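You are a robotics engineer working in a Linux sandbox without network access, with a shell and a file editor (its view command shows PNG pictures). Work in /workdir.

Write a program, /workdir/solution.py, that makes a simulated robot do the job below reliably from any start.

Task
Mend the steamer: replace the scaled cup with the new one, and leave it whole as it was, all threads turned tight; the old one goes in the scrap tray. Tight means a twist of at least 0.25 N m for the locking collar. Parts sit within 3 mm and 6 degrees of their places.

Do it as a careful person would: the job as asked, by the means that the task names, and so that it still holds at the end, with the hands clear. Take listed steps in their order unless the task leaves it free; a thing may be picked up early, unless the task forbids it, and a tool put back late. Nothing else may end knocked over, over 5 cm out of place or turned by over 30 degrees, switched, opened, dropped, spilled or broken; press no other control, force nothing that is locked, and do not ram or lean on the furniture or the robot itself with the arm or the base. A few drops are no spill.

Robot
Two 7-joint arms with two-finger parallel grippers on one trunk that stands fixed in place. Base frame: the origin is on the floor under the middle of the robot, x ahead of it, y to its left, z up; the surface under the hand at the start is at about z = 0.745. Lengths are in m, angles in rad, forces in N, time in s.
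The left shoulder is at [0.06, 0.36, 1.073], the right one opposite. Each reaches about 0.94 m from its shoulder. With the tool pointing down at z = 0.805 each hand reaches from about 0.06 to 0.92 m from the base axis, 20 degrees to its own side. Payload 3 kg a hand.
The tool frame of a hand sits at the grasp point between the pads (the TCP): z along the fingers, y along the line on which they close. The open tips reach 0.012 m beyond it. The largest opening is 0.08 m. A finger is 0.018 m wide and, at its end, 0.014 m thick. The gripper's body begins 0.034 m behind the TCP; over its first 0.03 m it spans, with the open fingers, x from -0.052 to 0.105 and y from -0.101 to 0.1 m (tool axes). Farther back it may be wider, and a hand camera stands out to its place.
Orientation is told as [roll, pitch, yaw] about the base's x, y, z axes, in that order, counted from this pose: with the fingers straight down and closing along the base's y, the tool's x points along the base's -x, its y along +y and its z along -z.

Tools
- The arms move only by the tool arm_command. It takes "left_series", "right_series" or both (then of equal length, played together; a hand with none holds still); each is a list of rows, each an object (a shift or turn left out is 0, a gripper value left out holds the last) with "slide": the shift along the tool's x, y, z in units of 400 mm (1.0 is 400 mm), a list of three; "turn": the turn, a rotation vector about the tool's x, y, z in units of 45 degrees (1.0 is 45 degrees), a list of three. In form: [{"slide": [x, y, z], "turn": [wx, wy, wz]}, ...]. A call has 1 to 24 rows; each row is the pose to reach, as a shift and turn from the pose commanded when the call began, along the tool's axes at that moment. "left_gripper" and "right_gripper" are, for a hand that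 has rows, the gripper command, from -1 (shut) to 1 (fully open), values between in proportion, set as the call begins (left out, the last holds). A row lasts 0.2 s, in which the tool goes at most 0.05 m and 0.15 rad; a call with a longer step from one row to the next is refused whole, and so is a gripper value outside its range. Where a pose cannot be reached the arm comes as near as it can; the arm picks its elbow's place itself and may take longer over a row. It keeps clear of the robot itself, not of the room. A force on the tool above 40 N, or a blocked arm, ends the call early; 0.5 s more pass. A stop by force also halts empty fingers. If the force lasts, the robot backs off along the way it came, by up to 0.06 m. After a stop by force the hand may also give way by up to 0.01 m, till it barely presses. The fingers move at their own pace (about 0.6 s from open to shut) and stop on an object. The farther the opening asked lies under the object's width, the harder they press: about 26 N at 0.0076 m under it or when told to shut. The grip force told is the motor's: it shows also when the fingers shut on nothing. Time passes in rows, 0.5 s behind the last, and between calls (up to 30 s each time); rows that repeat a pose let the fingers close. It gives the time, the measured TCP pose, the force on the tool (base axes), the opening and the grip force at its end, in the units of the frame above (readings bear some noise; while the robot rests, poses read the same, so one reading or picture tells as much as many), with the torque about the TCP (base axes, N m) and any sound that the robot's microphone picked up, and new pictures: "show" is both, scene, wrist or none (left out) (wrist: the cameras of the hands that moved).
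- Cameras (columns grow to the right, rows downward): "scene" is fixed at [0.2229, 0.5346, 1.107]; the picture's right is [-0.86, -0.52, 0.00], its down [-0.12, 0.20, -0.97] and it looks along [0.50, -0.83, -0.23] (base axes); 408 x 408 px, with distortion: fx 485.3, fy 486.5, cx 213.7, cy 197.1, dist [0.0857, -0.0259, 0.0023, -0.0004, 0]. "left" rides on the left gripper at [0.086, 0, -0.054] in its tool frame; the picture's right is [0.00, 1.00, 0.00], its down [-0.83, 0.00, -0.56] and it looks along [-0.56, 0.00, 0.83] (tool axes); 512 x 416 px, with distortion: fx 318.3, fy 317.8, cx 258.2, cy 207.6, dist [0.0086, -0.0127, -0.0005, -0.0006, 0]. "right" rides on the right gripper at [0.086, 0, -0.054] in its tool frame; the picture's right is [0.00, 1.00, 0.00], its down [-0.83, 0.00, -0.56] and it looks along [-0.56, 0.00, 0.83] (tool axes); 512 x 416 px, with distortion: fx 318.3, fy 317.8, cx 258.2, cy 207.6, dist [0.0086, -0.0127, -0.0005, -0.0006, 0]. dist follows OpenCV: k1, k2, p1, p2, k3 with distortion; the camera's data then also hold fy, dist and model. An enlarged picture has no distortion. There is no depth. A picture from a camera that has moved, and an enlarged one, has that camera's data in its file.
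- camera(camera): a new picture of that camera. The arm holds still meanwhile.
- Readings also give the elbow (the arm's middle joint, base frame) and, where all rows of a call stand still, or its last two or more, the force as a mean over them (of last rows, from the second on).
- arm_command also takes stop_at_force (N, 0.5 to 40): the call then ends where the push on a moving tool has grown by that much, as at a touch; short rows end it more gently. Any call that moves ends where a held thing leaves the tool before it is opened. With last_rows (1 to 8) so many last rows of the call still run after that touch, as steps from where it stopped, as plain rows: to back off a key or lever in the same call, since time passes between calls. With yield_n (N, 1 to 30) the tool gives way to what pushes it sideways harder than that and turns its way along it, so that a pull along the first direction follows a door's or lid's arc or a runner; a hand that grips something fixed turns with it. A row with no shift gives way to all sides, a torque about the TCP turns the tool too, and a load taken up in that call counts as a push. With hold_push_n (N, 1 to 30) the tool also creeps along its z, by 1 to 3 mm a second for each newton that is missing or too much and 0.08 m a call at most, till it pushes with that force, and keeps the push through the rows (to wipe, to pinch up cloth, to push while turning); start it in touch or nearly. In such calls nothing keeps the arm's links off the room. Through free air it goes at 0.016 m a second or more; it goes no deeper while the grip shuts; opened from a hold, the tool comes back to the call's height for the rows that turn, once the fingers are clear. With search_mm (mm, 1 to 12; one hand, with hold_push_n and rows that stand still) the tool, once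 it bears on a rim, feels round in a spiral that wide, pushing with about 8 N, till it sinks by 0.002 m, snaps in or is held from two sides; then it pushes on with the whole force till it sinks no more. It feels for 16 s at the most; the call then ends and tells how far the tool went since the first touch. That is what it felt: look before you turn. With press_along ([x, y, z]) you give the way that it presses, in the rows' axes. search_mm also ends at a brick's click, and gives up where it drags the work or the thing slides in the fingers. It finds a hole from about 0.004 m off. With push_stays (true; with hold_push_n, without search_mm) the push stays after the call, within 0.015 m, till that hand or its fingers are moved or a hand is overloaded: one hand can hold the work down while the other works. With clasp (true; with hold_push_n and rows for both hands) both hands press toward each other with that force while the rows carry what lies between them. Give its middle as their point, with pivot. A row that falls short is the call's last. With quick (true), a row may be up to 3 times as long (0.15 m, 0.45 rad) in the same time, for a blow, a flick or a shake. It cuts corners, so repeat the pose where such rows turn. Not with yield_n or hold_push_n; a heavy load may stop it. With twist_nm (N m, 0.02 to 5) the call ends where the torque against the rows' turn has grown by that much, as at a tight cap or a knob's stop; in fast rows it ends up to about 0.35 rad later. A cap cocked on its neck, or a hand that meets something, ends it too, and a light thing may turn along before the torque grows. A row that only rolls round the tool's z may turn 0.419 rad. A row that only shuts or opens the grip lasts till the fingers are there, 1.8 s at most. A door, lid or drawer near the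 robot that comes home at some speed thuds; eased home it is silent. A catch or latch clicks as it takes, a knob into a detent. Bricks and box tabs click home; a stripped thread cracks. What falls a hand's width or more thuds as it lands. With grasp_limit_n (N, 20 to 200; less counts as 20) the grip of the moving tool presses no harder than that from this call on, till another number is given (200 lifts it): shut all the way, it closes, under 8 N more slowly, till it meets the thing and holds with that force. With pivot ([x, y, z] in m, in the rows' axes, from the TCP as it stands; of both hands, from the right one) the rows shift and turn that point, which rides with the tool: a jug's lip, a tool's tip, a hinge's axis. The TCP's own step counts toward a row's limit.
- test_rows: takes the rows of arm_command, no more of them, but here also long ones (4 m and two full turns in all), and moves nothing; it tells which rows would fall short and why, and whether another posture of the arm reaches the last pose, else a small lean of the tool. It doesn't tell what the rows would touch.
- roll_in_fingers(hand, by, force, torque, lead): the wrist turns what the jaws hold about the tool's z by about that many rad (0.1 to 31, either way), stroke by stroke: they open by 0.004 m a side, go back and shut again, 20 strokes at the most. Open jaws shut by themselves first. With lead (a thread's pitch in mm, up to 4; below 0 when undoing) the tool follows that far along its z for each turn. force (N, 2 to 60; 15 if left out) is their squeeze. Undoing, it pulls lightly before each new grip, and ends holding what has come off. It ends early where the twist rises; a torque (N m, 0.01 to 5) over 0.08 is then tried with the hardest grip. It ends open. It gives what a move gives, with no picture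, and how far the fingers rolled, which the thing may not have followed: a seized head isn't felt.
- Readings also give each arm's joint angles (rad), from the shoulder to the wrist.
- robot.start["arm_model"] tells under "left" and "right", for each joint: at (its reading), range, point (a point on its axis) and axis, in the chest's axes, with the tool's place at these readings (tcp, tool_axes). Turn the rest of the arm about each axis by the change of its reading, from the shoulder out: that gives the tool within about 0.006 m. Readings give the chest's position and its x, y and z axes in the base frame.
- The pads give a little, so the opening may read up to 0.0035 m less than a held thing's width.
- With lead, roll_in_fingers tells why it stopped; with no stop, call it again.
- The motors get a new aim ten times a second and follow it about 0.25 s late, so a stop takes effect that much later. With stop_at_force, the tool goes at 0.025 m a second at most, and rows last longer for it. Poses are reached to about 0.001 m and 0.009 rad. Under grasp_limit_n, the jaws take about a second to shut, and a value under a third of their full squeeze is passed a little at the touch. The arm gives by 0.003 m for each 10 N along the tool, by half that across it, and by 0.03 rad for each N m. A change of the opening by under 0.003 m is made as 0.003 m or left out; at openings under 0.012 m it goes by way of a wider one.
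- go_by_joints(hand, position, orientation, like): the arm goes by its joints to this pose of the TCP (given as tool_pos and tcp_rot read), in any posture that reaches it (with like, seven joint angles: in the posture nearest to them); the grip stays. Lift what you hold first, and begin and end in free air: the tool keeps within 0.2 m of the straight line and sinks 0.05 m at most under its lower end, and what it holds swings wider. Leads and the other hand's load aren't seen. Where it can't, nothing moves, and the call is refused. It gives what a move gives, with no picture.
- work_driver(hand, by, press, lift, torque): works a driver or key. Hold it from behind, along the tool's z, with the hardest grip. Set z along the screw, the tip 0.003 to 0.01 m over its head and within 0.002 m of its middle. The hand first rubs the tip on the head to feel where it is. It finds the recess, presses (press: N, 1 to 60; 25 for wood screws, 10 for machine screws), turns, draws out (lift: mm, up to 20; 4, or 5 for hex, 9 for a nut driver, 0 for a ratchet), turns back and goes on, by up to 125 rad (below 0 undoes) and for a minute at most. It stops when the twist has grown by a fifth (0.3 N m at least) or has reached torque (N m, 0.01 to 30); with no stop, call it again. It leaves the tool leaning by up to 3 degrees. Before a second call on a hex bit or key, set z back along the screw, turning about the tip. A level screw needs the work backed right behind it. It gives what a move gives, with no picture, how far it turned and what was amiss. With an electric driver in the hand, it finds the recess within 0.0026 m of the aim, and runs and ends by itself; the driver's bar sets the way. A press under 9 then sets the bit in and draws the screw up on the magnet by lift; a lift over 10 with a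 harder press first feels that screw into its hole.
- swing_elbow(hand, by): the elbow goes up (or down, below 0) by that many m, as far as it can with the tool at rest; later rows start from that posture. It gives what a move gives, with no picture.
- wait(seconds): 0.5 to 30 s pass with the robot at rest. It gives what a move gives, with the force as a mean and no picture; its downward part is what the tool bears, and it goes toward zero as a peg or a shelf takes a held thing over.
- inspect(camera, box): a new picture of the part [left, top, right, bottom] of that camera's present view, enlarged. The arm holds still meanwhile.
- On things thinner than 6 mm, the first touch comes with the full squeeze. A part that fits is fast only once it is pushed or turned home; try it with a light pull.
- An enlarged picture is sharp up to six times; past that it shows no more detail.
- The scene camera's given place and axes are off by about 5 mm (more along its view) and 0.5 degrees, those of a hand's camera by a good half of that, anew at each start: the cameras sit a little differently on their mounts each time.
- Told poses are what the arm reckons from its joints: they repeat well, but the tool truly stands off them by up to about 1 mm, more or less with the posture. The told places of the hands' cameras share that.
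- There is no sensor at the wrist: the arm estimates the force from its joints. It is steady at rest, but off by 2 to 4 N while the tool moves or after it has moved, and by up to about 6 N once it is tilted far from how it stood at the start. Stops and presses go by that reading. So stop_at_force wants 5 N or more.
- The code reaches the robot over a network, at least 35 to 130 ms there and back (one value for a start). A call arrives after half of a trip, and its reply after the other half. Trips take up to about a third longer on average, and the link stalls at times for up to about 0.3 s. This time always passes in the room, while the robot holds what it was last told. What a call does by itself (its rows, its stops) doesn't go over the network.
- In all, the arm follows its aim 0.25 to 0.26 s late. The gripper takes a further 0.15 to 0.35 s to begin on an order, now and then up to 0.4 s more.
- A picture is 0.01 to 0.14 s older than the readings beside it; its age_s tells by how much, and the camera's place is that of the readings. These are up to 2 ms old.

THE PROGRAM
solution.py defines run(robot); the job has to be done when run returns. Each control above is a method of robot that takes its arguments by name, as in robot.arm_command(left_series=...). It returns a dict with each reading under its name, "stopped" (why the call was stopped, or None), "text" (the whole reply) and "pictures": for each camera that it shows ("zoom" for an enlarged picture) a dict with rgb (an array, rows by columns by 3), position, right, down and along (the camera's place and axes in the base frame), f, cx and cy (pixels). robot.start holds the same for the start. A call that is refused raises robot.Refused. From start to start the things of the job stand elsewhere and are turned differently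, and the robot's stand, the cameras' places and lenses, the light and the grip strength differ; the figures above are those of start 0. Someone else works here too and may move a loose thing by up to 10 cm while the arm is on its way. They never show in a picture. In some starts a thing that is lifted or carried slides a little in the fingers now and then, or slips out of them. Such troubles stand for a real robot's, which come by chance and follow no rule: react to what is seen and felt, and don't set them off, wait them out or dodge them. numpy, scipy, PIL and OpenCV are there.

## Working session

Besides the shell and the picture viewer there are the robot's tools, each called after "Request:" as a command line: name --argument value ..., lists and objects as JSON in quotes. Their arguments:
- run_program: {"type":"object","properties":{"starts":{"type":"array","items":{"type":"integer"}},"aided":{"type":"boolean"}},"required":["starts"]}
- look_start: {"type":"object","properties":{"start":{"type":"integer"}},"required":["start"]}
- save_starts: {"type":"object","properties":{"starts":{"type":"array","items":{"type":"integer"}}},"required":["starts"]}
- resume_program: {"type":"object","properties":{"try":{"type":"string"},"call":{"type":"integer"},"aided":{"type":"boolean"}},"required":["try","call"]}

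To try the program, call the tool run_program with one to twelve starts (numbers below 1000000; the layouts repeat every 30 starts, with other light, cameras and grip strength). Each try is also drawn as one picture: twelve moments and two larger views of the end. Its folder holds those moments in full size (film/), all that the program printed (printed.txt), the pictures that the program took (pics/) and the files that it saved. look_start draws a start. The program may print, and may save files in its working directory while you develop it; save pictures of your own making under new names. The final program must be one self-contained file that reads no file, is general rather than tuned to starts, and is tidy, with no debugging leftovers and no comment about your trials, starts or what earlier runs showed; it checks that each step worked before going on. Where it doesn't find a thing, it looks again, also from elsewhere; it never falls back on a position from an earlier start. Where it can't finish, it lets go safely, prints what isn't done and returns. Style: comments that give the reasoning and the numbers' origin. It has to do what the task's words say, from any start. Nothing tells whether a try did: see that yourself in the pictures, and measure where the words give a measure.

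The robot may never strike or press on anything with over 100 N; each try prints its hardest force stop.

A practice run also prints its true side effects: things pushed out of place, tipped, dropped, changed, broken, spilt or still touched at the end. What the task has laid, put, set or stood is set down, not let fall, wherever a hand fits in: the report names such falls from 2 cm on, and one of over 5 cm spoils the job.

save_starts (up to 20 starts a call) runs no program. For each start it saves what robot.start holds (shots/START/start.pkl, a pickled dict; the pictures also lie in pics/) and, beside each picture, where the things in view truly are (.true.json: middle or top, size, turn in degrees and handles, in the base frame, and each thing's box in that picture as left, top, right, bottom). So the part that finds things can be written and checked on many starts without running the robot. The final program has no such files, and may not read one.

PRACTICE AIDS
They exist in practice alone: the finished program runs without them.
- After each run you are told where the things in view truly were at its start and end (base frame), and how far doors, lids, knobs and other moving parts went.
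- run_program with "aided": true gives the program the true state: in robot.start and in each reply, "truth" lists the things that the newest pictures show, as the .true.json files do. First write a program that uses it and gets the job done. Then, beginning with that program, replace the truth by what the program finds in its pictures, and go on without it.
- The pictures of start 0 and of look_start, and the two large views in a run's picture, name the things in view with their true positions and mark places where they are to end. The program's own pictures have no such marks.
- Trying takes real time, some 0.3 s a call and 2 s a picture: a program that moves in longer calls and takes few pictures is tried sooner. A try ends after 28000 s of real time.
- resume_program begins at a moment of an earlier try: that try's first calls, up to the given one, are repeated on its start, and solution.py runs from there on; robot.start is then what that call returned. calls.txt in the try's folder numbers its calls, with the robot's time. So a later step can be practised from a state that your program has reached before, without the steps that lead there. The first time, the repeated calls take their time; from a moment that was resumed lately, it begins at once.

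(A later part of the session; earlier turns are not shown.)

Request:
run_program --starts '[200,201,202,203,204,205,206,207,208,209,210,211]' --aided false

```text
start 200: the program ran to its end; ended at 419 s after 281 calls; force stops 0; side effects: none; picture: runs/078_start200/film.png
truly, at the start (base frame, m): new cup middle [0.694, 0.054, 0.781], turned -50.0 degrees; locking collar middle [0.71, -0.09, 0.866], turned -90.0 degrees; face hood middle [0.71, -0.09, 0.935], turned -90.0 degrees; scrap top [0.625, -0.365, 0.758], turned -90.0 degrees
truly, at the end (base frame, m): new cup middle [0.714, -0.09, 0.826], turned -85.0 degrees; locking collar middle [0.714, -0.089, 0.866], turned -98.0 degrees; face hood middle [0.714, -0.089, 0.935], turned -89.0 degrees; scaled cup middle [0.626, -0.361, 0.785], turned -112.0 degrees; scrap top [0.626, -0.364, 0.758], turned -90.0 degrees
The steamer is mended, and the scaled cup is in the tray.

start 201: the program ran to its end; ended at 617 s after 389 calls; force stops 0; side effects: none; picture: runs/078_start201/film.png
truly, at the start (base frame, m): new cup middle [0.762, 0.203, 0.781], turned 108.0 degrees; vent lid middle [0.76, -0.04, 0.872], turned -90.0 degrees; locking collar middle [0.76, -0.04, 0.866], turned -90.0 degrees; face hood middle [0.76, -0.04, 0.935], turned -90.0 degrees; scrap top [0.675, -0.315, 0.758], turned -90.0 degrees; scrap tray middle [0.675, -0.315, 0.765], turned -90.0 degrees; steamer base middle [0.76, -0.04, 0.796], turned -90.0 degrees
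truly, at the end (base frame, m): vent lid middle [0.763, -0.039, 0.872], turned -90.0 degrees; locking collar middle [0.763, -0.038, 0.866], turned -96.0 degrees; face hood middle [0.469, 0.059, 0.787], turned -52.0 degrees; scaled cup middle [0.676, -0.312, 0.785], turned -109.0 degrees; scrap top [0.676, -0.314, 0.758], turned -90.0 degrees
scrap the scaled cup: the scaled cup slipped out of the fingers
put on the face hood: the face hood is no longer where it was
put on the face hood: the face hood is not to be found
put on the face hood: the face hood is not to be found
put on the face hood: the face hood is not to be found
put on the face hood: the face hood is not to be found
put on the face hood: the face hood is not to be found
Not done: put on the face hood; press the hood home; check the work

start 202: the program ran to its end; ended at 750 s after 389 calls; force stops 0; side effects: none; picture: runs/078_start202/film.png
truly, at the start (base frame, m): new cup middle [0.643, 0.072, 0.781], turned 79.0 degrees; vent lid middle [0.66, -0.04, 0.872], turned -90.0 degrees; locking collar middle [0.66, -0.04, 0.866], turned -90.0 degrees; face hood middle [0.66, -0.04, 0.935], turned -90.0 degrees; scrap top [0.575, -0.315, 0.758], turned -90.0 degrees; steamer base middle [0.66, -0.04, 0.796], turned -90.0 degrees; grey work board middle [0.64, -0.06, 0.749], turned -90.0 degrees
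truly, at the end (base frame, m): new cup middle [0.663, -0.037, 0.826], turned 92.0 degrees; vent lid middle [0.662, -0.037, 0.872], turned -92.0 degrees; locking collar middle [0.663, -0.037, 0.866], turned -95.0 degrees; face hood middle [0.663, -0.037, 0.935], turned -88.0 degrees; scaled cup middle [0.576, -0.311, 0.785], turned -110.0 degrees; scrap top [0.576, -0.314, 0.758], turned -90.0 degrees
scrap the scaled cup: the scaled cup slipped out of the fingers
scrap the scaled cup: the scaled cup is not to be found
The steamer is mended, and the scaled cup is in the tray.

start 203: the program ran to its end; ended at 451 s after 289 calls; force stops 0; side effects: none; picture: runs/078_start203/film.png
truly, at the start (base frame, m): new cup middle [0.678, 0.101, 0.781], turned 180.0 degrees; vent lid middle [0.76, -0.04, 0.872], turned -90.0 degrees; locking collar middle [0.76, -0.04, 0.866], turned -90.0 degrees; face hood middle [0.76, -0.04, 0.935], turned -90.0 degrees; scrap top [0.675, -0.315, 0.758], turned -90.0 degrees; scrap tray middle [0.675, -0.315, 0.765], turned -90.0 degrees; steamer base middle [0.76, -0.04, 0.796], turned -90.0 degrees; grey work board middle [0.74, -0.06, 0.749], turned -90.0 degrees
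truly, at the end (base frame, m): new cup middle [0.763, -0.037, 0.826], turned 157.0 degrees; vent lid middle [0.763, -0.036, 0.872], turned -90.0 degrees; locking collar middle [0.764, -0.037, 0.866], turned -97.0 degrees; face hood middle [0.764, -0.037, 0.935], turned -87.0 degrees; scaled cup middle [0.676, -0.312, 0.785], turned -108.0 degrees; scrap top [0.676, -0.314, 0.758], turned -90.0 degrees
put on the new cup: the new cup is no longer where it was
The steamer is mended, and the scaled cup is in the tray.

start 204: the program ran to its end; ended at 462 s after 305 calls; force stops 0; side effects: none; picture: runs/078_start204/film.png
truly, at the start (base frame, m): new cup middle [0.705, 0.267, 0.781], turned 4.0 degrees; vent lid middle [0.71, 0.06, 0.872], turned -90.0 degrees; locking collar middle [0.71, 0.06, 0.866], turned -90.0 degrees; face hood middle [0.71, 0.06, 0.935], turned -90.0 degrees; scrap top [0.625, -0.215, 0.758], turned -90.0 degrees; scrap tray middle [0.625, -0.215, 0.765], turned -90.0 degrees
truly, at the end (base frame, m): vent lid middle [0.714, 0.056, 0.872], turned -92.0 degrees; locking collar middle [0.713, 0.057, 0.866], turned -6.0 degrees; face hood middle [0.713, 0.057, 0.935], turned -92.0 degrees; scaled cup middle [0.626, -0.214, 0.785], turned -108.0 degrees; scrap top [0.626, -0.215, 0.758], turned -90.0 degrees
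The steamer is mended, and the scaled cup is in the tray.

start 205: the program ran to its end; ended at 502 s after 329 calls; force stops 0; side effects: none; picture: runs/078_start205/film.png
truly, at the start (base frame, m): new cup middle [0.705, 0.086, 0.781], turned -19.0 degrees; vent lid middle [0.66, -0.04, 0.872], turned -90.0 degrees; locking collar middle [0.66, -0.04, 0.866], turned -90.0 degrees; face hood middle [0.66, -0.04, 0.935], turned -90.0 degrees; scrap top [0.575, -0.315, 0.758], turned -90.0 degrees; steamer base middle [0.66, -0.04, 0.796], turned -90.0 degrees
truly, at the end (base frame, m): new cup middle [0.664, -0.038, 0.826], turned 14.0 degrees; locking collar middle [0.664, -0.038, 0.866], turned -103.0 degrees; face hood middle [0.664, -0.038, 0.935], turned -84.0 degrees; scaled cup middle [0.575, -0.311, 0.785], turned -112.0 degrees; scrap top [0.576, -0.314, 0.758], turned -90.0 degrees
The steamer is mended, and the scaled cup is in the tray.

start 206: the program ran to its end; ended at 453 s after 321 calls; force stops 0; side effects: none; picture: runs/078_start206/film.png
truly, at the start (base frame, m): new cup middle [0.67, 0.194, 0.781], turned -165.0 degrees; vent lid middle [0.76, -0.09, 0.872], turned -90.0 degrees; locking collar middle [0.76, -0.09, 0.866], turned -90.0 degrees; face hood middle [0.76, -0.09, 0.935], turned -90.0 degrees; scrap top [0.675, -0.365, 0.758], turned -90.0 degrees; scrap tray middle [0.675, -0.365, 0.765], turned -90.0 degrees
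truly, at the end (base frame, m): new cup middle [0.764, -0.089, 0.826], turned 173.0 degrees; vent lid middle [0.765, -0.088, 0.872], turned -83.0 degrees; locking collar middle [0.764, -0.089, 0.866], turned -99.0 degrees; face hood middle [0.764, -0.089, 0.935], turned -90.0 degrees; scaled cup middle [0.677, -0.362, 0.785], turned -111.0 degrees; scrap top [0.676, -0.364, 0.758], turned -90.0 degrees
put on the new cup: the new cup is no longer where it was
put on the new cup: the new cup is no longer where it was
put on the new cup: the new cup is no longer where it was
put on the new cup: the new cup is no longer where it was
put on the new cup: the new cup is no longer where it was
The steamer is mended, and the scaled cup is in the tray.

start 207: the program ran to its end; ended at 472 s after 304 calls; force stops 0; side effects: none; picture: runs/078_start207/film.png
truly, at the start (base frame, m): new cup middle [0.733, 0.219, 0.781], turned 152.0 degrees; vent lid middle [0.71, 0.01, 0.872], turned -90.0 degrees; locking collar middle [0.71, 0.01, 0.866], turned -90.0 degrees; face hood middle [0.71, 0.01, 0.935], turned -90.0 degrees; scrap top [0.625, -0.265, 0.758], turned -90.0 degrees; steamer base middle [0.71, 0.01, 0.796], turned -90.0 degrees; scrap tray middle [0.625, -0.265, 0.765], turned -90.0 degrees; grey work board middle [0.69, -0.01, 0.749], turned -90.0 degrees
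truly, at the end (base frame, m): vent lid middle [0.714, 0.008, 0.872], turned -93.0 degrees; locking collar middle [0.714, 0.009, 0.866], turned -9.0 degrees; face hood middle [0.714, 0.009, 0.935], turned -93.0 degrees; scaled cup middle [0.625, -0.264, 0.785], turned -110.0 degrees; scrap top [0.626, -0.265, 0.758], turned -90.0 degrees
The steamer is mended, and the scaled cup is in the tray.

start 208: the program ran to its end; ended at 457 s after 295 calls; force stops 0; side effects: none; picture: runs/078_start208/film.png
truly, at the start (base frame, m): new cup middle [0.731, 0.185, 0.781], turned 57.0 degrees; vent lid middle [0.76, -0.04, 0.872], turned -90.0 degrees; locking collar middle [0.76, -0.04, 0.866], turned -90.0 degrees; face hood middle [0.76, -0.04, 0.935], turned -90.0 degrees; scrap top [0.675, -0.315, 0.758], turned -90.0 degrees; scrap tray middle [0.675, -0.315, 0.765], turned -90.0 degrees; steamer base middle [0.76, -0.04, 0.796], turned -90.0 degrees
truly, at the end (base frame, m): new cup middle [0.763, -0.038, 0.826], turned 41.0 degrees; vent lid middle [0.763, -0.038, 0.872], turned -93.0 degrees; locking collar middle [0.764, -0.038, 0.866], turned -99.0 degrees; face hood middle [0.764, -0.038, 0.935], turned -86.0 degrees; scaled cup middle [0.676, -0.312, 0.785], turned -109.0 degrees; scrap top [0.676, -0.314, 0.758], turned -90.0 degrees
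The steamer is mended, and the scaled cup is in the tray.

start 209: the program ran to its end; ended at 466 s after 308 calls; force stops 0; side effects: none; picture: runs/078_start209/film.png
truly, at the start (base frame, m): new cup middle [0.718, 0.217, 0.781], turned 38.0 degrees; vent lid middle [0.76, 0.01, 0.872], turned -90.0 degrees; locking collar middle [0.76, 0.01, 0.866], turned -90.0 degrees; face hood middle [0.76, 0.01, 0.935], turned -90.0 degrees; scrap top [0.675, -0.265, 0.758], turned -90.0 degrees; scrap tray middle [0.675, -0.265, 0.765], turned -90.0 degrees
truly, at the end (base frame, m): vent lid middle [0.764, 0.006, 0.872], turned -92.0 degrees; locking collar middle [0.764, 0.007, 0.866], turned -7.0 degrees; face hood middle [0.764, 0.007, 0.935], turned -94.0 degrees; scaled cup middle [0.676, -0.264, 0.785], turned -108.0 degrees; scrap top [0.676, -0.266, 0.758], turned -90.0 degrees
The steamer is mended, and the scaled cup is in the tray.

start 210: the program ran to its end; ended at 438 s after 280 calls; force stops 0; side effects: none; picture: runs/078_start210/film.png
truly, at the start (base frame, m): new cup middle [0.705, 0.125, 0.781], turned 137.0 degrees; vent lid middle [0.76, -0.09, 0.872], turned -90.0 degrees; locking collar middle [0.76, -0.09, 0.866], turned -90.0 degrees; face hood middle [0.76, -0.09, 0.935], turned -90.0 degrees; scrap top [0.675, -0.365, 0.758], turned -90.0 degrees; scrap tray middle [0.675, -0.365, 0.765], turned -90.0 degrees
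truly, at the end (base frame, m): new cup middle [0.764, -0.09, 0.826], turned 120.0 degrees; vent lid middle [0.764, -0.091, 0.872], turned -92.0 degrees; locking collar middle [0.764, -0.09, 0.866], turned -102.0 degrees; face hood middle [0.764, -0.09, 0.935], turned -90.0 degrees; scaled cup middle [0.677, -0.362, 0.785], turned -111.0 degrees; scrap top [0.676, -0.365, 0.758], turned -90.0 degrees
The steamer is mended, and the scaled cup is in the tray.

start 211: the program ran to its end; ended at 459 s after 291 calls; force stops 0; side effects: none; picture: runs/078_start211/film.png
truly, at the start (base frame, m): new cup middle [0.818, 0.026, 0.781], turned 142.0 degrees; vent lid middle [0.81, -0.09, 0.872], turned -90.0 degrees; locking collar middle [0.81, -0.09, 0.866], turned -90.0 degrees; face hood middle [0.81, -0.09, 0.935], turned -90.0 degrees; scrap top [0.725, -0.365, 0.758], turned -90.0 degrees
truly, at the end (base frame, m): new cup middle [0.813, -0.089, 0.826], turned 179.0 degrees; vent lid middle [0.812, -0.088, 0.872], turned -92.0 degrees; locking collar middle [0.813, -0.088, 0.866], turned -100.0 degrees; face hood middle [0.813, -0.088, 0.935], turned -91.0 degrees; scaled cup middle [0.726, -0.362, 0.785], turned -110.0 degrees; scrap top [0.726, -0.365, 0.758], turned -90.0 degrees
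The steamer is mended, and the scaled cup is in the tray.
```

```bash
cd /workdir && sed -n 420,820p solution.py
```

```text
        return np.mean([(view.agreement(hit[1].to_world(points), normals) - CHANCE) * len(points) if len(points) else 0
                        for view, points, normals in outlines])

    halves = [view.shrunk(2) for view in views]  # show a faint edge better, such as the scaled cup's on the wood
    hits = [fit(halves, body, slide(halves[0], body, start, 0.02, blockers)[1], LYING, blockers) for start in starts]
    hits = [fit(views, body, pose, LYING, blockers) for score, pose in hits
            if score > least and vacant(body[0][0], pose, blockers)]
    return max((hit for hit in hits if evidence(hit) > FEW), key=evidence, default=(0.0, None))


def attitudes(shape, spot, tilts, count=24):
    """The poses in which a shape may rest on a spot; a fit takes up what lies between them."""
    return [shape.resting(spot, heading, tilt) for tilt in tilts
            for heading in (np.arange(count) * 2 * np.pi / count if 0 < tilt < np.pi else [0.0])]


def find_askew(views, shape, spot, tilts, blockers, others=()):
    """The best free pose within 20 mm of a spot, from about those tilts or from `others`. Gives (agreement, pose)."""
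    body, coarse = [(shape, 0.0)], [view.shrunk(3) for view in views]
    starts = [slide(coarse[0], body, start, 0.02, blockers)[1] for start in attitudes(shape, spot, tilts, 12)]
    hits = [fit(coarse, body, start, FREE, blockers) for start in starts + list(others)]
    for keep, sized in (16, coarse), (12, [view.shrunk(2) for view in views]), (8, views), (3, views):
        hits = [fit(sized, body, pose, FREE, blockers) for _, pose in sorted(hits, key=lambda hit: -hit[0])[:keep]]
    score, pose = max(hits, key=lambda hit: hit[0])
    return score, Pose(pose.foot, tipped(np.arctan2(*pose.axis[1::-1]), pose.tilt))


def calibrate(views, body, poses, mount):
    """A camera's error on its mount, from views of one body that stood still.

    `poses` are the places that each view alone gives. They differ because the error turns
    with the hand, and only the true mount makes them agree. Gives (worst agreement, mount, pose).
    """
    start = Pose(np.mean([pose.foot for pose in poses], axis=0) * [1, 1, 0] + BOARD * UP)
    sigma = np.array([0.004] * 3 + [0.007] * 3 + [0.01, 0.01, 0.0007])  # from the task's figures
    x = np.r_[mount, np.zeros(3)]
    for view in views:
        view.remount(mount)
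    for reach in (2.0, 2.0, 1.5, 1.0):
        outlines = [view.outline(body, pose) for view, pose in zip(views, poses)]
        matches = [view.match(pose.to_world(points), normals, reach)
                   for view, pose, (points, normals) in zip(views, poses, outlines)]

        def residuals(x):
            errors = []
            for view, (points, normals), (targets, _) in zip(views, outlines, matches):
                view.remount(x[:6])
                errors.append(misfit(view, start.to_world(points) + x[6:], normals, targets))
            return np.concatenate(errors)

        weights = np.concatenate([weight for _, weight in matches])
        for scale in (10.0, 2.0, 0.4 * reach):
            x = solve(residuals, weights, x, sigma, scale)
        residuals(x)
        poses = [Pose(start.foot + x[6:])] * len(views)
    worst = min(view.agreement(poses[0].to_world(points), normals) for view, (points, normals) in zip(views, outlines))
    return worst, x[:6], poses[0]


def find_held(view, body, pose, tool):
    """The pose of a held part that was at `pose` and may have slid. Gives (agreement, pose).

    The pads fix it across the fingers, so it can only have moved in their plane: it is sought
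    there in a picture a third the size, whose edges are wide enough for steps of 1.5 mm.
    """
    coarse = view.shrunk(3)
    points, normals = coarse.outline(body, pose, thin=1.5)
    if len(points) < FEW:
        return 0.0, pose
    steps = np.arange(-8, 9) * 0.0015
    shifts = lattice(steps, [0.0], steps) @ tool.frame.T
    best = -1.0, pose
    for angle in np.arange(-14, 15) * 0.025:
        swing = turn(angle * tool.frame[:, 1])
        swung = Pose(tool.foot + swing @ (pose.foot - tool.foot), swing @ pose.frame)
        scores = coarse.agreement(swung.to_world(points) + shifts[:, None], normals)
        if scores.max() > best[0]:
            best = scores.max(), Pose(swung.foot + shifts[scores.argmax()], swung.frame)
    starts = pose, fit([coarse], body, best[1], FREE)[1]
    return max((fit([view], body, start, FREE) for start in starts), key=lambda hit: hit[0])


def lid_on(view, basket):
    """Whether the basket's rim is covered: bare, it is green, with a Lab a of about -30."""
    angles = np.arange(24) * np.pi / 12
    rim = basket.to_world(np.c_[0.022 * np.cos(angles), 0.022 * np.sin(angles), np.full(24, 0.03)])
    return np.mean(view.sample(view.lab, view.project(rim[None]))[0, :, 1] < -15) < 0.25


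CELL = 0.0025
MAP_X, MAP_Y = np.arange(0.25, 1.05, CELL), np.arange(-0.75, 0.75, CELL)


def colour_map(view, height):
    """Strength and hue (degrees) of the Lab colour over the table, as it lies at that height."""
    pixels = view.project(lattice(MAP_X, MAP_Y, [height])).reshape(len(MAP_X), len(MAP_Y), 2)
    _, a, b = np.moveaxis(view.sample(view.lab, pixels), 2, 0)
    return np.hypot(a, b), np.degrees(np.arctan2(b, a))


def find_tray(view):
    """The middle of the floor of the red tray (110 x 130 mm), or None if it is not all seen."""
    # The tray's hue is about 40 degrees; the wood's is over 65, and the pink collar is too small.
    strength, hue = colour_map(view, TRAY_RIM)
    red = ((strength > 22) & (hue > 25) & (hue < 56)).astype(np.uint8)
    red = cv2.morphologyEx(red, cv2.MORPH_OPEN, np.ones((2, 2), np.uint8))
    for contour in cv2.findContours(red, cv2.RETR_EXTERNAL, cv2.CHAIN_APPROX_SIMPLE)[0]:
        (col, line), size, _ = cv2.minAreaRect(contour)
        short, long = np.sort(size) * CELL
        if 0.098 < short < 0.14 and 0.118 < long < 0.16:
            return np.array([MAP_X[0] + line * CELL, MAP_Y[0] + col * CELL, TRAY_FLOOR])
    return None


def bare_spots(views):
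    """Places with 55 mm of bare wood all round: the widest foot has a radius of 38 mm."""
    maps = [colour_map(view, TABLE) for view in views]
    wood = np.any([(strength > 20) & (hue > 60) & (hue < 100) for strength, hue in maps], axis=0)
    room = cv2.distanceTransform(np.pad(wood, 1).astype(np.uint8), cv2.DIST_L2, 5)[1:-1, 1:-1] * CELL
    return lattice(MAP_X[::4], MAP_Y[::4], [TABLE])[room[::4, ::4].ravel() > 0.055]


# ------------------------------------------------------------------------------------- moving

DOWN = np.diag([-1.0, 1.0, -1.0])        # the tool's axes with the fingers straight down
CAMERA = np.array([0.086, 0.0, -0.054])  # in the tool's frame
OPEN = 0.08
EASY_REACH = 0.70                        # shoulder to wrist; the two links add up to 0.719 m


def facing(heading, lean=0.0, spin=0.0):
    """Tool axes: the fingers lean toward `heading`, and the hand is spun about them."""
    return tipped(heading, -lean) @ turn(spin * UP) @ DOWN


def row(shift=np.zeros(3), spin=np.zeros(3)):
    """A row of arm_command, from metres and radians."""
    return {'slide': (np.asarray(shift) / 0.4).tolist(), 'turn': (np.asarray(spin) / (np.pi / 4)).tolist()}


class Arm:
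    """One arm, its camera and what it holds."""

    def __init__(self, robot, side):
        self.robot, self.side = robot, side
        self.outward = 1 if side == 'left' else -1
        self.shoulder = np.array([0.06, 0.36 * self.outward, 1.073])
        # The last joint's range is lopsided: this is the hand's spin in the middle of it.
        self.easy_spin = self.outward * np.mean(robot.start['arm_model'][side]['range'][6])
        self.reply = robot.start
        self.mount, self.calibrated = np.zeros(6), False
        self.load = None  # the part in the fingers
        self.hold = None  # and its pose in the tool's frame
        self.span = OPEN  # the width of what the fingers are to hold

    def read(self, name):
        return np.array(self.reply[f'{self.side}_{name}'], float)

    @property
    def place(self):
        return self.read('tool_pos')

    @property
    def frame(self):
        return Rotation.from_euler('xyz', self.read('tcp_rot')).as_matrix() @ DOWN

    @property
    def width(self):
        return float(self.read('grip_width'))

    @property
    def opening(self):
        """Of the fingers, to pass round what they are to hold."""
        return float(np.clip(self.span + 0.02, 0.03, OPEN))

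    def heard(self, sound):
        return any(line.startswith('heard') and sound in line for line in self.reply['text'].split('\n'))

    def heading(self, point):
        return np.arctan2(*(point - self.shoulder)[1::-1])

    def stretch(self, place, frame):
        """From the shoulder to the wrist, which lies 0.21 m behind the TCP and 0.088 m off its axis."""
        arm = place - 0.21 * frame[:, 2] - self.shoulder
        along = arm @ frame[:, 2]
        return np.hypot(along, np.linalg.norm(arm - along * frame[:, 2]) - 0.088)

    def twist(self, place, frame):
        """About how far the last joint stands from the middle of its range at that pose."""
        _, _, z, w = Rotation.from_matrix(frame @ DOWN.T).as_quat()
        return wrap(2 * np.arctan2(z, w) - self.heading(place) - self.easy_spin)

    def swing(self, place, frame):
        """The turn to that pose, as (angle, axes at a share of it).

        The fingers' axis takes the shortest way, which keeps the wrist within reach, and the hand
        rolls about it the way round that the last joint allows.
        """
        first = self.frame
        yaw = self.twist(place, frame) + self.heading(place) - self.twist(self.place, first) - self.heading(self.place)
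        tip = tip_between(first[:, 2], frame[:, 2])
        roll = wrap(turn_of(first.T @ turn(-tip) @ frame)[2] + yaw) - yaw
        return np.hypot(np.linalg.norm(tip), roll), lambda share: turn(share * tip) @ first @ turn(share * roll * UP)

    def row_to(self, place, frame):
        return row((place - self.place) @ self.frame, turn_of(self.frame.T @ frame))

    def reaches(self, place, frame):
        """Whether the arm can get there by way of a point above it, clear of the robot itself."""
        half, whole = (turn_of(self.frame.T @ self.swing(place, frame)[1](share)) for share in (0.5, 1))
        if half @ whole < 0:  # the long way round
            whole -= 2 * np.pi * unit(whole)
        shift, rise = (place - self.place) @ self.frame, 0.05 * UP @ self.frame
        rows = [row((shift + rise) / 2, half), row(shift + rise, whole), row(shift, whole)]
        return 'fall short' not in self.robot.test_rows(**{f'{self.side}_series': rows})['text']

    def load_pose(self):
        return Pose(self.place + self.frame @ self.hold.foot, self.frame @ self.hold.frame)

    def note_load(self, pose):
        self.hold = Pose((pose.foot - self.place) @ self.frame, self.frame.T @ pose.frame)

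    def carrying(self, pose):
        """The tool's place and axes at which the load has that pose."""
        frame = pose.frame @ self.hold.frame.T
        return pose.foot - frame @ self.hold.foot, frame

    def points(self):
        """Points over the fingers, the gripper's body, the wrist and the load, in the tool's frame."""
        half = self.width / 2 if self.load else 0.036
        fingers = [[x, side * (half + y), z] for x in (-0.009, 0.009) for side in (-1, 1)
                   for y, z in ((0, 0.012), (0.014, 0.012), (0.018, -0.005), (0.026, -0.02))]
        bar = lattice(np.linspace(-0.035, 0.035, 5), np.linspace(-0.1, 0.1, 9), [-0.034, -0.064])
        camera = lattice([-0.052, 0.06, 0.083, 0.105], [-0.03, 0, 0.03], [-0.034, -0.064])
        wrist = [[0.06 * np.cos(angle), 0.06 * np.sin(angle), z]
                 for angle in np.arange(8) * np.pi / 4 for z in (-0.1, -0.15, -0.2, -0.25)]
        load = self.hold.to_world(self.load.shape.surface()) if self.load else np.zeros((0, 3))
        return np.vstack([fingers, bar, camera, wrist, load])

    def grips(self):
        """The pads give by up to 3.5 mm, and a stepped part may sit on a narrower or wider step."""
        return max(self.span - 0.012, 0.001) < self.width < self.span + 0.008

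    def play(self, rows, opening=None, **options):
        """Run rows; tells whether the call was stopped. Notices a load that has got away."""
        options[f'{self.side}_series'] = rows
        if opening is not None:
            options[f'{self.side}_gripper'] = 2 * opening / OPEN - 1
        self.reply = self.robot.arm_command(**options)
        stopped = self.reply['stopped'] or ''
        if self.load and ('left the tool' in stopped or not self.grips()):
            part, self.load = self.load, None
            part.pose, part.fallen, part.lost = self.load_pose(), True, True
            raise Mishap(f'the {part.name} slipped out of the fingers')
        return bool(stopped)

    def set_fingers(self, opening):
        self.play([row()], opening)

    def move(self, place, frame=None, pace=0.04, **options):
        """In a straight line from the measured pose, `pace` m a row; tells whether it was stopped."""
        frame = self.frame if frame is None else frame
        while True:
            angle, axes = self.swing(place, frame)
            count = int(max(np.linalg.norm(place - self.place) / pace, angle / 0.125)) + 1
            shares = np.minimum(np.arange(1, min(count + 1, 24) + 1) / count, 1)  # the last row settles
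            rows = [self.row_to(self.place + share * (place - self.place), axes(share)) for share in shares]
            stopped = self.play(rows, **options)
            if stopped or count < 24 or 'out of reach' in self.reply['text']:
                return stopped

    def go(self, place, frame=None, pace=0.04):
        """A move through free air, which has to arrive.

        Each move lands within about 0.5 mm, however short it is, so nothing finer is corrected.
        """
        frame = self.frame if frame is None else frame
        for allowed in (0.002, 0.003, 0.005):
            if self.move(place, frame, pace):
                raise Mishap(f'the {self.side} arm was stopped: {self.reply["stopped"]}')
            if np.linalg.norm(place - self.place) < allowed:
                return
        raise Mishap(f'the {self.side} arm cannot get to {place.round(2)}')

    def roll(self, angle, pace, **options):
        """Turn about the tool's axis; over 0 is anticlockwise seen from above. Gives (stopped, angle)."""
        before = self.frame
        count = int(np.ceil(abs(angle) / pace))
        stopped = self.play([row(spin=-angle * UP * (i + 1) / count) for i in range(count)], **options)
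        turned = turn_of(self.frame @ before.T)[2]
        return stopped, turned + 2 * np.pi * round((angle / 2 - turned) / (2 * np.pi))

    def press(self, force, rows=6, **options):
        """Bear straight down with that force."""
        self.play([row()] * rows, hold_push_n=force, press_along=(-UP @ self.frame).tolist(), **options)

    def tuck_elbow(self, allowed=1.2):
        """Bring the elbow back over the arm if it has wandered, toward a wall or the other arm."""
        aside = (self.read('elbow') - self.shoulder)[1] * self.outward
        if aside > 0.09 or abs(self.read('joint angles')[2]) > allowed:
            self.reply = self.robot.swing_elbow(hand=self.side, by=0.2)

    def look(self):
        return View(self.robot.camera(camera=self.side)['pictures'][self.side], self.mount)

# ------------------------------------------------------------------------------------ the job

TRAY = Shape(*[(r, z, NONE) for r, z in ((52, 0), (82, 0), (82, 18), (52, 18), (52, 0))])  # a ring that holds its walls
TOUCH = 6         # N: the force reading wanders by up to 4 N while the tool moves
PITCH = 0.003     # of the collar's thread
THREAD = 4 * np.pi
STROKE = 3.8      # rad: well inside the 5.7 that the last joint has
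HOLD_DOWN = 24    # N: the base is loose and turns at 0.2 N m; pressed so, it stands 1 N m
STEADY = 10       # N: enough to keep the base from being dragged while the collar runs free
SNUG = 0.25       # N m: the most that the reading shows while the thread runs free
TIGHT = 0.72      # N m: leaves the 0.25 asked for well covered, whatever the reading's error
ATTEMPTS = 6      # at each step
ASKEW = 0.2, 0.45, 1.2, 1.95, 2.35, 2.8  # tilts from which to seek a part that leans on an edge
LOW = BOARD + 0.015  # parts are carried so low that one which slips stays upright
PINCH_RADIUS = 0.0535  # where the hood's wall is, 18 mm under its rim
PINCH_SIDE = 1.2  # rad round from the near side, where the leaning hand would line up with the forearm


class Job:
    """Knows where everything is, and does the steps."""

    def __init__(self, robot):
        self.robot = robot
        self.left, self.right = self.arms = Arm(robot, 'left'), Arm(robot, 'right')
        self.old_cup, self.new_cup = (
            Part(name, CUP, entry=0.085, rest=0.045, seat=0.045, grip_height=0.054, width=0.052,
                 tilts=(0, np.pi / 2, np.pi), waists=(0.01, 0.027, 0.044)) for name in ('scaled cup', 'new cup'))
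        self.basket = Part('herb basket', BASKET, entry=0.099, rest=0.083, seat=0.083, grip_height=0.03,
                           width=0.051, tilts=(0, 1.1, 1.29, np.pi), waists=(0.009, 0.022))
        # The lid rides on the basket, and is a part of its own only if a fall has parted them.
        self.lid = Part('vent lid', LID, entry=0.111, rest=0.106, seat=0.106, grip_height=0.023,
                        width=0.013, tilts=(0, 2.37), waists=(0.007,))
        self.collar = Part('locking collar', COLLAR, entry=0.087, rest=0.081, seat=0.075, grip_height=0.059,
                           width=0.055, tilts=(0, 1.78, np.pi), waists=(0.007, 0.033, 0.053))
        # The hood is wider than the hand opens, so it is pinched by its wall, under the rim.
        self.hood = Part('face hood', HOOD, entry=0.148, rest=0.138, seat=0.136, grip_height=0.071,
                         width=0.003, tilts=(0, 1.17, np.pi), waists=(0.009,))
        self.parts = self.old_cup, self.new_cup, self.basket, self.collar, self.hood, self.lid
        self.stack = {part: part.seat for part in (self.old_cup, self.basket, self.collar, self.hood)}  # on the base
        self.threaded, self.wound = True, THREAD  # whether the collar is in its thread, and how far
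        self.parted = False  # the lid from the basket
        self.base = self.tray = self.spots = None
        self.bumps = []  # grips on the way to which the hand has met something

    # What is where

    def steamer(self):
        return [(BASE, 0.0)] + [(part.shape, height) for part, height in self.stack.items()]

    def top(self):
        return height_of(self.steamer())

    def above_base(self, pose):
        return apart(pose.foot, self.base.foot) < 0.09

    def things(self, but=None):
        """Everything on the table, as (shape, pose). A part that got away over the steamer may be on it."""
        things = [(part.shape, self.base.raised(part.rest + 0.005) if part.lost else part.pose) for part in self.parts
                  if part.pose and part is not but and (not part.lost or self.above_base(part.pose))]
        if self.base and but is not self.base:
            things += [(shape, self.base.raised(height)) for shape, height in self.steamer()]
        if self.tray is not None:
            things.append((TRAY, Pose(self.tray)))
        return things

    def gaps(self, points, place, frame, but=None):
        """The room between the hand at that pose and each thing."""
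        points = Pose(place, frame).to_world(points)
        return np.array([shape.distance(pose.to_local(points)).min() if apart(place, pose.foot) < 0.38 else 1.0
                         for shape, pose in self.things(but)] + [self.in_bounds(points).min()])

    def in_bounds(self, points):
        """How far points are from the leaflet behind the steamer, and from the walls of the corner."""
        if self.base is None:
            return np.ones(1)
        x, y, z = (points - self.base.foot).T
        leaflet = np.max([0.155 + 0.3 * z - x, y - 0.14, z - 0.27], axis=0)  # leans back from the board's far edge
        return np.min([leaflet, 0.32 - x, y + 0.66], axis=0)  # 0.05 m short of each wall, to leave room for the arm

    # Getting about

    def travel(self, arm, place, frame):
        """Up, across and down, no higher than it takes to pass everything by 25 mm."""
        if apart(place, arm.shoulder) < 0.42:
            arm.tuck_elbow(0.3)  # drawn back, an arm that is rolled inward swings its elbow out to the wall
        points, start, first = arm.points(), arm.place, arm.frame
        angle, axes = arm.swing(place, frame)

        def clearances(place, frame):
            return np.r_[self.gaps(points, place, frame), place[2] + (points @ frame[2]).min() - BOARD]

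        room = np.minimum(0.028, np.minimum(clearances(start, first), clearances(place, frame))) - 0.003
        shares = np.linspace(0, 1, int(np.linalg.norm(place - start) / 0.02 + angle / 0.15) + 2)
        for height in np.arange(min(start[2], place[2]), 1.2, 0.005):
            a, b = np.r_[start[:2], max(start[2], height)], np.r_[place[:2], max(place[2], height)]
            if all((clearances(a + share * (b - a), axes(share)) > room).all() for share in shares):
```

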